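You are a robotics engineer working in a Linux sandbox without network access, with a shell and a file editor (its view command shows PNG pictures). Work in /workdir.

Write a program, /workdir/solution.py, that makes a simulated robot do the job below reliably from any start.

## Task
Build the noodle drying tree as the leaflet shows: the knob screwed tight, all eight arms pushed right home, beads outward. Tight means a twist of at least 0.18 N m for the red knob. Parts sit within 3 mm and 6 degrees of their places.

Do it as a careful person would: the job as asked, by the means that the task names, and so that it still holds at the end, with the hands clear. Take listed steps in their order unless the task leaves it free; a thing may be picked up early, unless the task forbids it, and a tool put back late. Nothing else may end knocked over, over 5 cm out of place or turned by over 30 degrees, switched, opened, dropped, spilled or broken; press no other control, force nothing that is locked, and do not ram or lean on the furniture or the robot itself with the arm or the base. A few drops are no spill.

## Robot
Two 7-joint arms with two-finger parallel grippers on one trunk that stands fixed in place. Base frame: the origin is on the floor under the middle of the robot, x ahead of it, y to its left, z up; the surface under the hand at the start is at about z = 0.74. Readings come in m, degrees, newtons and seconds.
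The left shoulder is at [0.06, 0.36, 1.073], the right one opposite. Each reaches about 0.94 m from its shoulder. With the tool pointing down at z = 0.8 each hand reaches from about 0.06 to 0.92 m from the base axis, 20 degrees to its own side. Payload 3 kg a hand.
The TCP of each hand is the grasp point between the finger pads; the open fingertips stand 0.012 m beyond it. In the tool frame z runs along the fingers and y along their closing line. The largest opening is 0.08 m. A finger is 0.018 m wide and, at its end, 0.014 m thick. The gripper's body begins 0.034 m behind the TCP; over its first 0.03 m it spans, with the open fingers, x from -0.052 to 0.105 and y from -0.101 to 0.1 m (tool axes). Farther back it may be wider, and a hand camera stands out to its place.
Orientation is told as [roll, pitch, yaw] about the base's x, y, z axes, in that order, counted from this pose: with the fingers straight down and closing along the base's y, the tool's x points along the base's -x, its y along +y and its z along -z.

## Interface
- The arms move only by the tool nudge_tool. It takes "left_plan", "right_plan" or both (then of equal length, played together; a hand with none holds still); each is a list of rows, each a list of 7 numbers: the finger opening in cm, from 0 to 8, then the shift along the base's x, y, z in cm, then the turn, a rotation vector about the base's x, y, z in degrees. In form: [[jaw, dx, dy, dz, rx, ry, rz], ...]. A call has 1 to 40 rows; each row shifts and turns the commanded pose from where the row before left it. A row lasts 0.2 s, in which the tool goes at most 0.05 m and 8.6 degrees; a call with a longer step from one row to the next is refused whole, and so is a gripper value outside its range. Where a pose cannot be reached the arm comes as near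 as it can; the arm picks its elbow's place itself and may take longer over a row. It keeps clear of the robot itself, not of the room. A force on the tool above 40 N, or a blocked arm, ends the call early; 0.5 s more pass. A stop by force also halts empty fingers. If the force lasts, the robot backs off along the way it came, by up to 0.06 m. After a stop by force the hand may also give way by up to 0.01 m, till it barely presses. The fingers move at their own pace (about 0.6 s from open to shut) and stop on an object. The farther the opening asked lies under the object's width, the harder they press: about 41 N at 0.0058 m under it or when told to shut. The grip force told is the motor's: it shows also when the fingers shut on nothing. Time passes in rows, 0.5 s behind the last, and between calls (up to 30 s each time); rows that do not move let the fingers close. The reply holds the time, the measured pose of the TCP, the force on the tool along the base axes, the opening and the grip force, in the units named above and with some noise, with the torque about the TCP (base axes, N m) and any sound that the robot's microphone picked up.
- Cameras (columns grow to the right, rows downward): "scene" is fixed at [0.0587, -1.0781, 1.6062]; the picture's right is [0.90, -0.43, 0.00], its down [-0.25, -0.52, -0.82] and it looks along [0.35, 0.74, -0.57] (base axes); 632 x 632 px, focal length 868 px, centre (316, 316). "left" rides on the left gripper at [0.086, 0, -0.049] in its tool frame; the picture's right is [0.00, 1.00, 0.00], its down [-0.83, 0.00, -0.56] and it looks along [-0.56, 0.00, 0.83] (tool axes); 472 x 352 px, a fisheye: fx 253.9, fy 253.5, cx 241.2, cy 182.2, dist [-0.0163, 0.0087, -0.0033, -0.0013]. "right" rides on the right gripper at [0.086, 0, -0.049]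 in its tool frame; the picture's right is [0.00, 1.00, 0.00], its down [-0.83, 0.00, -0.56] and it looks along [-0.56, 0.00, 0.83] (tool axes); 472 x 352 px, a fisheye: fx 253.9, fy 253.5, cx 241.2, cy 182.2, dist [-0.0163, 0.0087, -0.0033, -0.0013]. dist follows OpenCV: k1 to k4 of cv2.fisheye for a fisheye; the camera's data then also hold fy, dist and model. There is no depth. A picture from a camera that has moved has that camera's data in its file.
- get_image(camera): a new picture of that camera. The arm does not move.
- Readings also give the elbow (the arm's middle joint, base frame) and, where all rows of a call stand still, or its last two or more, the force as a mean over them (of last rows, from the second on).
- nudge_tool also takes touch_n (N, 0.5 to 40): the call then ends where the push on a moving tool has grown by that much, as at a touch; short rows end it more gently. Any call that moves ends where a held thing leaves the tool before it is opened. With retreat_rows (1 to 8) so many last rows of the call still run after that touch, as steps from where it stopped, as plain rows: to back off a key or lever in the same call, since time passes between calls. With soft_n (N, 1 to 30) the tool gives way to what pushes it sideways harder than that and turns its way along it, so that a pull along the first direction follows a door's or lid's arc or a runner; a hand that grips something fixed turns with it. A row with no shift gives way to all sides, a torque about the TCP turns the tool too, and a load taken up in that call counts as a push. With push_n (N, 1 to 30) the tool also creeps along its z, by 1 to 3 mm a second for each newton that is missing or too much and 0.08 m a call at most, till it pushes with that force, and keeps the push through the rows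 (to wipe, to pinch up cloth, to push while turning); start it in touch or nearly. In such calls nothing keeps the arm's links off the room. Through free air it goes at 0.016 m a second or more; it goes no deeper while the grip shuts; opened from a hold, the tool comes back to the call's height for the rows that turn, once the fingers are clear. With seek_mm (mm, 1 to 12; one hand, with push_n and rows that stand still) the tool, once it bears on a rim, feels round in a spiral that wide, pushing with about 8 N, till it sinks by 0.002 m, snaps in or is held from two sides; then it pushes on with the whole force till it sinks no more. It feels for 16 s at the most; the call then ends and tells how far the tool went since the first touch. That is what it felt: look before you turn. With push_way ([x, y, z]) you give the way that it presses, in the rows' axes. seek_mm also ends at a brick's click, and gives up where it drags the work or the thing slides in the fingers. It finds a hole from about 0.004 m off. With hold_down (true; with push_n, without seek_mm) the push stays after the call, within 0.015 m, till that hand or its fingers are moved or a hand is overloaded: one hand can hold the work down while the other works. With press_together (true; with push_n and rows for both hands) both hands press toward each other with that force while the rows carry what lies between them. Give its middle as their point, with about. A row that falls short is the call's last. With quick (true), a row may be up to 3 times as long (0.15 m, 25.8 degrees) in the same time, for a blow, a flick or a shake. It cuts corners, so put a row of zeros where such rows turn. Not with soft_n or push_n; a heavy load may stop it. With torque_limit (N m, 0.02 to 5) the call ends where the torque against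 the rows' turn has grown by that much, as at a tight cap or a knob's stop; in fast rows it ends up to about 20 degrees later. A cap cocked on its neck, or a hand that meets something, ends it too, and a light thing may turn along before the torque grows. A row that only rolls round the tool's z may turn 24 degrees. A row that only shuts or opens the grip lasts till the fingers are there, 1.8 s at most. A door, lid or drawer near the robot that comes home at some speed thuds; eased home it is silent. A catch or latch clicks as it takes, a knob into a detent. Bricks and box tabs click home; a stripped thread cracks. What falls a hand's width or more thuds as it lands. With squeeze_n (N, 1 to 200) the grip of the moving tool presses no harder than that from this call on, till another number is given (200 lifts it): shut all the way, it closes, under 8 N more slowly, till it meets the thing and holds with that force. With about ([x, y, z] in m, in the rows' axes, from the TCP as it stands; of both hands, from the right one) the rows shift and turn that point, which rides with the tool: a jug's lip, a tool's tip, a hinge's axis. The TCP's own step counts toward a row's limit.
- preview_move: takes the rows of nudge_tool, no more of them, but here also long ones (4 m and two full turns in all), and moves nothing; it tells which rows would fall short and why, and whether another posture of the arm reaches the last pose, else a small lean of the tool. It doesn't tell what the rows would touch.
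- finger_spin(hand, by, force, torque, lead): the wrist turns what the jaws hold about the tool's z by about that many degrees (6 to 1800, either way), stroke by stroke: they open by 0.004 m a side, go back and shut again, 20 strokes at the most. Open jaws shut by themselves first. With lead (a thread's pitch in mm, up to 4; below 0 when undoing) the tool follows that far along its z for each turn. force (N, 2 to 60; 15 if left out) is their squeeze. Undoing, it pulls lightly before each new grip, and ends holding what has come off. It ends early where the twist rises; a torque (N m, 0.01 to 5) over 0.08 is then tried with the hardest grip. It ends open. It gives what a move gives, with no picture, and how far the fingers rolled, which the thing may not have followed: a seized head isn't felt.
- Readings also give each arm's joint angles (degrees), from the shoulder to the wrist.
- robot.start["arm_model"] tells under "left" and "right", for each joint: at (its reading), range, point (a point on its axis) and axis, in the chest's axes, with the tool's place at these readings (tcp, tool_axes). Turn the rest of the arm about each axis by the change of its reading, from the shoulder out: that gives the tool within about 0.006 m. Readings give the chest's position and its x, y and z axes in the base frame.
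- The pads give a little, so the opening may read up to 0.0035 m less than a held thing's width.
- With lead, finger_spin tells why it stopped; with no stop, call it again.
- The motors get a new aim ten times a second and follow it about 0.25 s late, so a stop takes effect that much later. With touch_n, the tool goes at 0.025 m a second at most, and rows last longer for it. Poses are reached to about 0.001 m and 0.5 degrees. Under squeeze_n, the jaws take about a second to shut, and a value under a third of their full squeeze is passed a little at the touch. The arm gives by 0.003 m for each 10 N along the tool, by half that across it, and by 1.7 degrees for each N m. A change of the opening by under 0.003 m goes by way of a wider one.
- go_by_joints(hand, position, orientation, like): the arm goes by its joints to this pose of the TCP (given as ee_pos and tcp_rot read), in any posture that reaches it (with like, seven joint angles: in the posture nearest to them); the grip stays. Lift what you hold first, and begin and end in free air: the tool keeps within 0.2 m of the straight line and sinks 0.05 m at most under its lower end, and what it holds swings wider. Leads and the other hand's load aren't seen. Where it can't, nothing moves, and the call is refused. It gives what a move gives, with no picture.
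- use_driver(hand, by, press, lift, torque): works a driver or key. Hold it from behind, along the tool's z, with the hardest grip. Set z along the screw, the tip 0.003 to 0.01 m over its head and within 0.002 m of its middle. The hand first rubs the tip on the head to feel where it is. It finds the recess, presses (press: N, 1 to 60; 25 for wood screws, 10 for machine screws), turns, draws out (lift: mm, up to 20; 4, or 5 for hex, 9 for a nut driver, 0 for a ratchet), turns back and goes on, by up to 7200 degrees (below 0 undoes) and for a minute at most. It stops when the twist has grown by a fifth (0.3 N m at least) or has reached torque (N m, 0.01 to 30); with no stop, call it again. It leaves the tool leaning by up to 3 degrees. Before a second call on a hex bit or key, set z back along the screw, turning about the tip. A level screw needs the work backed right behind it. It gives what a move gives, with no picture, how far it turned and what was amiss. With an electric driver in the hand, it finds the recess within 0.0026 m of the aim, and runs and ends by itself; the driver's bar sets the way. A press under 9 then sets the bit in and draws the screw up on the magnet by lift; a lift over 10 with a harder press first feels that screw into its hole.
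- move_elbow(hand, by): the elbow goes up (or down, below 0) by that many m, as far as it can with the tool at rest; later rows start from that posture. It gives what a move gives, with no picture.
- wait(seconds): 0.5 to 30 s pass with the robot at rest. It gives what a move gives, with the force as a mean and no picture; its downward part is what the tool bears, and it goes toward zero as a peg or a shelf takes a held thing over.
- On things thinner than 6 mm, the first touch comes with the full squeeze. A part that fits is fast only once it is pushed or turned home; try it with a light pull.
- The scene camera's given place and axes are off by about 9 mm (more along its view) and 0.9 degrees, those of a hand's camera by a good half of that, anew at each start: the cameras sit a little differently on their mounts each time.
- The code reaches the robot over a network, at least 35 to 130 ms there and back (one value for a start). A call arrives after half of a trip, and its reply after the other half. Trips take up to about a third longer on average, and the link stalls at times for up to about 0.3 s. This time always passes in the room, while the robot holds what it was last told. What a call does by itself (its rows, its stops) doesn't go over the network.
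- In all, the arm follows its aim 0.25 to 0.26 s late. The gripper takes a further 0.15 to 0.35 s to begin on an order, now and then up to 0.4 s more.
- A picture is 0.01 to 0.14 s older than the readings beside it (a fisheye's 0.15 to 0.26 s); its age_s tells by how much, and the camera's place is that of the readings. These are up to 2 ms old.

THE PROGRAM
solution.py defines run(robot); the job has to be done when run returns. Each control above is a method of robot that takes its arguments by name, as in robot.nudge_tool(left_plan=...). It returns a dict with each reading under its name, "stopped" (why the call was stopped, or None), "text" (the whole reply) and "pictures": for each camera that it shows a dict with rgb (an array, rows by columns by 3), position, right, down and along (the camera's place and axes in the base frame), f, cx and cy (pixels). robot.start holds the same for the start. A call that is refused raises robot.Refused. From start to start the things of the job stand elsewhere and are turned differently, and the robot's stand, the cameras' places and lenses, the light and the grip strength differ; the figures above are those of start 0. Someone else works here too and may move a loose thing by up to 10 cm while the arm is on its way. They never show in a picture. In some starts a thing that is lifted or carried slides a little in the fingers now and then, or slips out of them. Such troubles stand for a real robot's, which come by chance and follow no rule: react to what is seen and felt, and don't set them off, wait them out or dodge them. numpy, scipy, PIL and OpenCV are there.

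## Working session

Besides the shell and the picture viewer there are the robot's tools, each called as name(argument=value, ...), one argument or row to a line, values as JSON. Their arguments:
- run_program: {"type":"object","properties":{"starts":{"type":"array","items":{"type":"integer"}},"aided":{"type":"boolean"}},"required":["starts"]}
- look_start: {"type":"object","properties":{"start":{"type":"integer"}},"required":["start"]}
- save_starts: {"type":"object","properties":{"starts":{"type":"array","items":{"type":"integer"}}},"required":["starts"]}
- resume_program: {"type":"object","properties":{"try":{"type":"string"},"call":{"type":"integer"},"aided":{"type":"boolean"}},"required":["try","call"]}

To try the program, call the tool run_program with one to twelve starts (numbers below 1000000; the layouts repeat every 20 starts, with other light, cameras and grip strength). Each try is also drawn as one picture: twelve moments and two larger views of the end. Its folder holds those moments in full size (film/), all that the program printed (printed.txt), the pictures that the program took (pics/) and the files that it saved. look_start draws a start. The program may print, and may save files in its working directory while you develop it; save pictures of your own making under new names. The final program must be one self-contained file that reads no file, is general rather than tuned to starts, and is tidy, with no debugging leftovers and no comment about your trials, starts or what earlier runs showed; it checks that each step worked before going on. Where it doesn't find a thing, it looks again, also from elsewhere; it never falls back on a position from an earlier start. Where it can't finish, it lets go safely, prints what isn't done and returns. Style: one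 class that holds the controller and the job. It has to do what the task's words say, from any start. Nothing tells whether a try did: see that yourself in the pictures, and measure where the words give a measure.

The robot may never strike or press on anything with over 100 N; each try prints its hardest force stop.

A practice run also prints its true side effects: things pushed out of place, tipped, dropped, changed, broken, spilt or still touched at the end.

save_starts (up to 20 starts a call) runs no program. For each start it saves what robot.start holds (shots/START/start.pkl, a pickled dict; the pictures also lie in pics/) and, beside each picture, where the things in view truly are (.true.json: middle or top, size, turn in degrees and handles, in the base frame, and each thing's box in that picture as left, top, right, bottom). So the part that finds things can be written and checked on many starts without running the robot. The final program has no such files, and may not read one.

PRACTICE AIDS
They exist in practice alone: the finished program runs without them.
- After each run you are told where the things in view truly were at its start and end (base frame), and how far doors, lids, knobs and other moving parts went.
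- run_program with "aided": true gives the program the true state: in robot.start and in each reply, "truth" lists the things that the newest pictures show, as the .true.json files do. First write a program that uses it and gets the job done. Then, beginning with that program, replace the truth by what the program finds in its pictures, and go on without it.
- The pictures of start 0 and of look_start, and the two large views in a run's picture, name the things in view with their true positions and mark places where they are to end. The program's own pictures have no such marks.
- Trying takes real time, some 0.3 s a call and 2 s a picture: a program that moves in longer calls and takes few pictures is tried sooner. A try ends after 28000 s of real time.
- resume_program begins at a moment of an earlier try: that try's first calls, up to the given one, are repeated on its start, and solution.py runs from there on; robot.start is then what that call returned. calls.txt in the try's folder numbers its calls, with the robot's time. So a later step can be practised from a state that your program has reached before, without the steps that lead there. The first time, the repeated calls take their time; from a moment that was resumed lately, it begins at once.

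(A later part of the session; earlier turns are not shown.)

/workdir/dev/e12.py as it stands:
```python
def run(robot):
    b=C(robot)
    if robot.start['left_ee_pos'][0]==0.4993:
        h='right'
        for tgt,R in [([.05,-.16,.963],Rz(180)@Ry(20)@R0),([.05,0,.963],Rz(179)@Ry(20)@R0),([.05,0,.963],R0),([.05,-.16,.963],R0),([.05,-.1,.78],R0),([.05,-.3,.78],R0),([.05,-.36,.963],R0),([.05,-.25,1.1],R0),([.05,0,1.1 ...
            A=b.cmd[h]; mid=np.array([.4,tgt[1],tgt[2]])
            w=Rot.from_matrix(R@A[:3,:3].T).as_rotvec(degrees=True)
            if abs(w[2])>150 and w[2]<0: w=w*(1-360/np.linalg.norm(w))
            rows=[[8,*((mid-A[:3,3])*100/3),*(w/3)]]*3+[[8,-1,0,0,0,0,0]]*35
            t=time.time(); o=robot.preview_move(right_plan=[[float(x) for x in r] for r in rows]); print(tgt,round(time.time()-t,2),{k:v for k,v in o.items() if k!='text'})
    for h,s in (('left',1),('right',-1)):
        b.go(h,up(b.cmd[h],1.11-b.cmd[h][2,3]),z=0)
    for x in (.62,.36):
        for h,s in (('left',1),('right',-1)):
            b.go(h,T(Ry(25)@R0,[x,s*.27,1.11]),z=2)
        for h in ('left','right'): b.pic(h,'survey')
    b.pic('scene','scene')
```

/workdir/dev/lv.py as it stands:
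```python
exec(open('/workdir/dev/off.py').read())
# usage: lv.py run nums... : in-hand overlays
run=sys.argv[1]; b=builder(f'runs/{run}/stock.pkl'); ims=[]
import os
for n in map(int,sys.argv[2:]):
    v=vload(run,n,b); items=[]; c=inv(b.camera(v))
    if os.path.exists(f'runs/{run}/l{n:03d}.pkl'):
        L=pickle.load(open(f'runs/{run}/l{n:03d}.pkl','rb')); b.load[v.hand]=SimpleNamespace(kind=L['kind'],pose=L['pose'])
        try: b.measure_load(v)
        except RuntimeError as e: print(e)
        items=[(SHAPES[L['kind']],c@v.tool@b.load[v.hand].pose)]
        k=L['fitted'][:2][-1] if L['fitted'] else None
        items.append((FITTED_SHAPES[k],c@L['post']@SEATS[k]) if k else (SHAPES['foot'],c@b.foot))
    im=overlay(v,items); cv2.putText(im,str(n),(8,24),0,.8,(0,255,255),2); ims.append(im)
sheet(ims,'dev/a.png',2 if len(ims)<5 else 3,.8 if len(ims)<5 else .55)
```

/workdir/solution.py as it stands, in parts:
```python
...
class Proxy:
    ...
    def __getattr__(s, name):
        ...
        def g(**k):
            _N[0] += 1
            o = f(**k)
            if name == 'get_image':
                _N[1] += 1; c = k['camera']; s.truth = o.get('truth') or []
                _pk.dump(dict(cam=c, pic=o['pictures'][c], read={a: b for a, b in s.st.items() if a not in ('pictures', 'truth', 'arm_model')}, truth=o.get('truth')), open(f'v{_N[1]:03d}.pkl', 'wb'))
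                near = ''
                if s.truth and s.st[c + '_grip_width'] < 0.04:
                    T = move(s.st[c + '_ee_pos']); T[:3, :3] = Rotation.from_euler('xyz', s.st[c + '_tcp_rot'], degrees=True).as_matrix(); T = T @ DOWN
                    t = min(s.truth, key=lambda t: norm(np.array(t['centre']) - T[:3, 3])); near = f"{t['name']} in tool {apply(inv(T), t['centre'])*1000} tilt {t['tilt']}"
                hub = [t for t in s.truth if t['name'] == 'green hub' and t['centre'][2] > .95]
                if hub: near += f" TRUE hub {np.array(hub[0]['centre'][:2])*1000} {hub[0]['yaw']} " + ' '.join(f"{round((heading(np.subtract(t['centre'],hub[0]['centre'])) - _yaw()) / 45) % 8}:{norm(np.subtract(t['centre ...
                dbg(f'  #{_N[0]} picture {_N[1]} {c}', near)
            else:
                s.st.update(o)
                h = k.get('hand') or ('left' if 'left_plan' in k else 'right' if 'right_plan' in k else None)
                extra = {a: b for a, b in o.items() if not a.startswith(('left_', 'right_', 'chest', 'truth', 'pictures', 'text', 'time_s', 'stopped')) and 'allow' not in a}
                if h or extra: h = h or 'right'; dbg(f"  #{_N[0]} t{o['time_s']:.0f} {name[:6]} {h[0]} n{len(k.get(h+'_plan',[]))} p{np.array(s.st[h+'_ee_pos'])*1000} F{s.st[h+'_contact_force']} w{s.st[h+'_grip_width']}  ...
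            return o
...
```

run_program(
  starts=[1,2,3,4,5,6],
  aided=true,
)

```text
start 1: the program ran to its end; ended at 1307 s after 627 calls; force stops 0; side effects: none; picture: runs/022_start1/film.png
truly, at the start (base frame, m): marble foot middle [0.467, -0.067, 0.767], turned 23.0 degrees; square post middle [0.583, 0.251, 0.752], turned 85.0 degrees; green hub middle [0.641, -0.091, 0.759], turned 17.0 degrees; drying arm middle [0.44, 0.203, 0.763], turned -78.0 degrees; drying arm middle [0.447, 0.164, 0.763], turned -78.0 degrees; drying arm middle [0.455, 0.126, 0.763], turned -78.0 degrees; drying arm middle [0.463, 0.089, 0.763], turned -78.0 degrees; drying arm middle [0.473, -0.256, 0.763], turned -55.0 degrees; drying arm middle [0.496, -0.288, 0.763], turned -55.0 degrees; drying arm middle [0.518, -0.319, 0.763], turned -55.0 degrees; drying arm middle [0.539, -0.348, 0.763], turned -55.0 degrees; red knob middle [0.489, -0.471, 0.757], turned -94.0 degrees; notched rest middle [0.511, -0.299, 0.751], turned -55.0 degrees; notched rest middle [0.457, 0.147, 0.751], turned -78.0 degrees; leaflet middle [0.843, 0.0, 0.873], turned -95.0 degrees
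truly, at the end (base frame, m): marble foot middle [0.467, -0.068, 0.767], turned 23.0 degrees; square post middle [0.467, -0.068, 0.88], turned -157.0 degrees; green hub middle [0.467, -0.068, 0.969], turned 23.0 degrees; drying arm middle [0.435, -0.145, 0.961], turned 158.0 degrees; drying arm middle [0.39, -0.1, 0.961], turned 112.0 degrees; drying arm middle [0.544, -0.036, 0.961], turned -69.0 degrees; drying arm middle [0.499, 0.009, 0.961], turned -23.0 degrees; drying arm middle [0.545, -0.097, 0.961], turned -111.0 degrees; drying arm middle [0.436, 0.01, 0.961], turned 21.0 degrees; drying arm middle [0.389, -0.039, 0.961], turned 70.0 degrees; drying arm middle [0.542, -0.352, 0.763], turned -54.0 degrees; red knob middle [0.467, -0.068, 1.005], turned -178.0 degrees
GAVE UP ['1 of the arms are not in', 'the tree is not checked']
#44 no free way for the arm | #86 no free way for the arm | #228 the knob no longer lies where it was | #545 the arm does not go onto its seat | #582 no free way for the arm | #594 no free way for the arm | #627 no free way for the arm

start 2: the program ran to its end; ended at 932 s after 412 calls; force stops 0; side effects: none; picture: runs/022_start2/film.png
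truly, at the start (base frame, m): marble foot middle [0.514, 0.073, 0.767], turned -4.0 degrees; square post middle [0.627, 0.388, 0.752], turned 84.0 degrees; green hub middle [0.632, -0.207, 0.759], turned 48.0 degrees; drying arm middle [0.484, 0.392, 0.763], turned -117.0 degrees; drying arm middle [0.466, 0.356, 0.763], turned -117.0 degrees; drying arm middle [0.448, 0.322, 0.763], turned -117.0 degrees; drying arm middle [0.431, 0.289, 0.763], turned -117.0 degrees; drying arm middle [0.425, -0.216, 0.763], turned -108.0 degrees; drying arm middle [0.413, -0.254, 0.763], turned -108.0 degrees; drying arm middle [0.401, -0.29, 0.763], turned -108.0 degrees; drying arm middle [0.39, -0.325, 0.763], turned -108.0 degrees; red knob middle [0.535, -0.339, 0.757], turned -117.0 degrees; notched rest middle [0.463, 0.337, 0.751], turned -117.0 degrees; leaflet middle [0.849, 0.185, 0.873], turned -109.0 degrees; notched rest middle [0.413, -0.273, 0.751], turned -108.0 degrees
truly, at the end (base frame, m): marble foot middle [0.514, 0.073, 0.767], turned -4.0 degrees; square post middle [0.514, 0.073, 0.88], turned -94.0 degrees; green hub middle [0.514, 0.073, 0.969], turned 87.0 degrees; drying arm middle [0.508, -0.01, 0.961], turned 177.0 degrees; drying arm middle [0.597, 0.066, 0.961], turned -96.0 degrees; drying arm middle [0.577, 0.128, 0.961], turned -50.0 degrees; drying arm middle [0.52, 0.156, 0.961], turned -5.0 degrees; drying arm middle [0.458, 0.134, 0.961], turned 43.0 degrees; drying arm middle [0.57, 0.011, 0.961], turned -139.0 degrees; drying arm middle [0.431, 0.078, 0.961], turned 86.0 degrees; drying arm middle [0.451, 0.018, 0.961], turned 131.0 degrees; red knob middle [0.514, 0.073, 1.005], turned -137.0 degrees; notched rest middle [0.462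, 0.335, 0.751], turned -117.0 degrees
The drying tree is built.

start 3: the program ran to its end; ended at 547 s after 293 calls; force stops 0; side effects: none; picture: runs/022_start3/film.png
truly, at the start (base frame, m): marble foot middle [0.577, 0.08, 0.767], turned -28.0 degrees; square post middle [0.568, 0.317, 0.752], turned 58.0 degrees; green hub middle [0.35, 0.123, 0.759], turned -81.0 degrees; drying arm middle [0.348, 0.35, 0.763], turned -103.0 degrees; drying arm middle [0.339, 0.311, 0.763], turned -103.0 degrees; drying arm middle [0.33, 0.274, 0.763], turned -103.0 degrees; drying arm middle [0.321, 0.237, 0.763], turned -103.0 degrees; drying arm middle [0.37, -0.13, 0.763], turned -84.0 degrees; drying arm middle [0.374, -0.17, 0.763], turned -84.0 degrees; drying arm middle [0.378, -0.208, 0.763], turned -84.0 degrees; drying arm middle [0.382, -0.244, 0.763], turned -84.0 degrees; red knob middle [0.506, -0.275, 0.757], turned 76.0 degrees; notched rest middle [0.341, 0.292, 0.751], turned -103.0 degrees; leaflet middle [0.862, 0.084, 0.873], turned -90.0 degrees; notched rest middle [0.382, -0.187, 0.751], turned -84.0 degrees
truly, at the end (base frame, m): marble foot middle [0.577, 0.08, 0.767], turned -28.0 degrees; square post middle [0.568, 0.317, 0.752], turned 58.0 degrees; green hub middle [0.35, 0.123, 0.759], turned -81.0 degrees; drying arm middle [0.348, 0.35, 0.763], turned -103.0 degrees; drying arm middle [0.339, 0.311, 0.763], turned -103.0 degrees; drying arm middle [0.33, 0.274, 0.763], turned -103.0 degrees; drying arm middle [0.321, 0.237, 0.763], turned -103.0 degrees; drying arm middle [0.37, -0.13, 0.763], turned -84.0 degrees; drying arm middle [0.374, -0.17, 0.763], turned -84.0 degrees; drying arm middle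 [0.378, -0.208, 0.763], turned -84.0 degrees; drying arm middle [0.382, -0.244, 0.763], turned -84.0 degrees; red knob middle [0.506, -0.275, 0.757], turned 76.0 degrees; notched rest middle [0.341, 0.292, 0.751], turned -103.0 degrees; leaflet middle [0.862, 0.084, 0.873], turned -90.0 degrees; notched rest middle [0.382, -0.187, 0.751], turned -84.0 degrees
GAVE UP ['the post is not on', 'the hub is not on', 'the knob is not on', 'the knob is not tight', '8 of the arms are not in', 'the tree is not checked']
#42 no free way for the arm | #83 no free way for the arm | #124 no free way for the arm | #166 no free way for the arm | #209 no free way for the arm | #251 no free way for the arm | #293 no free way for the arm

start 4: the program ran to its end; ended at 95 s after 49 calls; force stops 0; side effects: none; picture: runs/022_start4/film.png
truly, at the start (base frame, m): marble foot middle [0.325, -0.161, 0.767], turned -165.0 degrees; square post middle [0.657, 0.083, 0.752], turned 59.0 degrees; green hub middle [0.542, -0.271, 0.759], turned 109.0 degrees; drying arm middle [0.339, 0.225, 0.763], turned -79.0 degrees; drying arm middle [0.347, 0.186, 0.763], turned -79.0 degrees; drying arm middle [0.354, 0.149, 0.763], turned -79.0 degrees; drying arm middle [0.362, 0.111, 0.763], turned -79.0 degrees; drying arm middle [0.338, -0.342, 0.763], turned -108.0 degrees; drying arm middle [0.326, -0.38, 0.763], turned -108.0 degrees; drying arm middle [0.315, -0.416, 0.763], turned -108.0 degrees; drying arm middle [0.304, -0.451, 0.763], turned -108.0 degrees; red knob middle [0.295, -0.53, 0.757], turned -179.0 degrees; notched rest middle [0.356, 0.169, 0.751], turned -79.0 degrees; leaflet middle [0.772, -0.281, 0.873], turned -99.0 degrees; notched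 rest middle [0.326, -0.399, 0.751], turned -108.0 degrees
truly, at the end (base frame, m): marble foot middle [0.325, -0.161, 0.767], turned -165.0 degrees; square post middle [0.657, 0.083, 0.752], turned 59.0 degrees; green hub middle [0.542, -0.271, 0.759], turned 109.0 degrees; drying arm middle [0.339, 0.225, 0.763], turned -79.0 degrees; drying arm middle [0.347, 0.186, 0.763], turned -79.0 degrees; drying arm middle [0.354, 0.149, 0.763], turned -79.0 degrees; drying arm middle [0.362, 0.111, 0.763], turned -79.0 degrees; drying arm middle [0.338, -0.342, 0.763], turned -108.0 degrees; drying arm middle [0.326, -0.38, 0.763], turned -108.0 degrees; drying arm middle [0.315, -0.416, 0.763], turned -108.0 degrees; drying arm middle [0.304, -0.451, 0.763], turned -108.0 degrees; red knob middle [0.295, -0.53, 0.757], turned -179.0 degrees; notched rest middle [0.356, 0.169, 0.751], turned -79.0 degrees; notched rest middle [0.326, -0.399, 0.751], turned -108.0 degrees
GAVE UP ['the post is not on', 'the hub is not on', 'the knob is not on', 'the knob is not tight', '8 of the arms are not in', 'the tree is not checked']
#43 the left arm was held up on its way (fell short) | #44 the left arm was held up on its way (fell short) | #45 the left arm was held up on its way (fell short) | #46 the left arm was held up on its way (fell short) | #47 the left arm was held up on its way (fell short) | #48 the left arm was held up on its way (fell short) | #49 the left arm was held up on its way (fell short)

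start 5: the program ran to its end; ended at 963 s after 401 calls; force stops 0; side effects: none; picture: runs/022_start5/film.png
truly, at the start (base frame, m): marble foot middle [0.384, -0.083, 0.767], turned 102.0 degrees; square post middle [0.508, 0.333, 0.752], turned 65.0 degrees; green hub middle [0.587, -0.235, 0.759], turned 137.0 degrees; drying arm middle [0.343, 0.348, 0.763], turned -105.0 degrees; drying arm middle [0.333, 0.309, 0.763], turned -105.0 degrees; drying arm middle [0.323, 0.272, 0.763], turned -105.0 degrees; drying arm middle [0.314, 0.236, 0.763], turned -105.0 degrees; drying arm middle [0.314, -0.23, 0.763], turned -93.0 degrees; drying arm middle [0.312, -0.27, 0.763], turned -93.0 degrees; drying arm middle [0.31, -0.308, 0.763], turned -93.0 degrees; drying arm middle [0.308, -0.344, 0.763], turned -93.0 degrees; red knob middle [0.533, -0.396, 0.757], turned -149.0 degrees; leaflet middle [0.694, 0.084, 0.873], turned -92.0 degrees; notched rest middle [0.334, 0.29, 0.751], turned -105.0 degrees
truly, at the end (base frame, m): marble foot middle [0.384, -0.083, 0.767], turned 102.0 degrees; square post middle [0.384, -0.083, 0.88], turned 102.0 degrees; green hub middle [0.383, -0.083, 0.969], turned 102.0 degrees; drying arm middle [0.43, -0.014, 0.961], turned -34.0 degrees; drying arm middle [0.336, -0.152, 0.961], turned 146.0 degrees; drying arm middle [0.302, -0.099, 0.961], turned 100.0 degrees; drying arm middle [0.4, -0.164, 0.961], turned -169.0 degrees; drying arm middle [0.465, -0.067, 0.961], turned -79.0 degrees; drying arm middle [0.314, -0.037, 0.961], turned 55.0 degrees; drying arm middle [0.367, -0.001, 0.961], turned 11.0 degrees; drying arm middle [0.453, -0.128, 0.961], turned -122.0 degrees; red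 knob middle [0.384, -0.083, 1.005], turned -157.0 degrees; notched rest middle [0.335, 0.292, 0.751], turned -105.0 degrees; notched rest middle [0.317, -0.287, 0.751], turned -93.0 degrees
The drying tree is built.

start 6: the program ran to its end; ended at 497 s after 253 calls; force stops 0; side effects: none; picture: runs/022_start6/film.png
truly, at the start (base frame, m): marble foot middle [0.74, 0.014, 0.767], turned 51.0 degrees; square post middle [0.81, 0.291, 0.752], turned 58.0 degrees; green hub middle [0.524, -0.003, 0.759], turned 135.0 degrees; drying arm middle [0.637, 0.357, 0.763], turned -108.0 degrees; drying arm middle [0.624, 0.319, 0.763], turned -108.0 degrees; drying arm middle [0.613, 0.283, 0.763], turned -108.0 degrees; drying arm middle [0.601, 0.247, 0.763], turned -108.0 degrees; drying arm middle [0.512, -0.214, 0.763], turned -82.0 degrees; drying arm middle [0.517, -0.254, 0.763], turned -82.0 degrees; drying arm middle [0.523, -0.291, 0.763], turned -82.0 degrees; drying arm middle [0.528, -0.327, 0.763], turned -82.0 degrees; red knob middle [0.6, -0.404, 0.757], turned 51.0 degrees; notched rest middle [0.526, -0.271, 0.751], turned -82.0 degrees; notched rest middle [0.625, 0.3, 0.751], turned -108.0 degrees; leaflet middle [0.998, -0.096, 0.873], turned -88.0 degrees
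truly, at the end (base frame, m): marble foot middle [0.702, -0.022, 0.767], turned 53.0 degrees; square post middle [0.702, -0.022, 0.88], turned -127.0 degrees; green hub middle [0.524, -0.003, 0.759], turned 135.0 degrees; drying arm middle [0.637, 0.357, 0.763], turned -108.0 degrees; drying arm middle [0.624, 0.319, 0.763], turned -108.0 degrees; drying arm middle [0.613, 0.283, 0.763], turned -108.0 degrees; drying arm middle [0.601, 0.247, 0.763], turned -108.0 degrees; drying arm middle [0.512, -0.214, 0.763], turned -82.0 degrees; drying arm middle [0.517, -0.254, 0.763], turned -82.0 degrees; drying arm middle [0.523, -0.291, 0.763], turned -82.0 degrees; drying arm middle [0.528, -0.327, 0.763], turned -82.0 degrees; red knob middle [0.6, -0.404, 0.757], turned 51.0 degrees; leaflet middle [0.998, -0.096, 0.873], turned -88.0 degrees
GAVE UP ['the hub is not on', 'the knob is not on', 'the knob is not tight', '8 of the arms are not in', 'the tree is not checked']
#165 the post does not go onto its seat | #248 the left arm was held up on its way (fell short) | #249 the left arm was held up on its way (fell short) | #250 the left arm was held up on its way (fell short) | #251 the left arm was held up on its way (fell short) | #252 the left arm was held up on its way (fell short) | #253 the left arm was held up on its way (fell short)
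```

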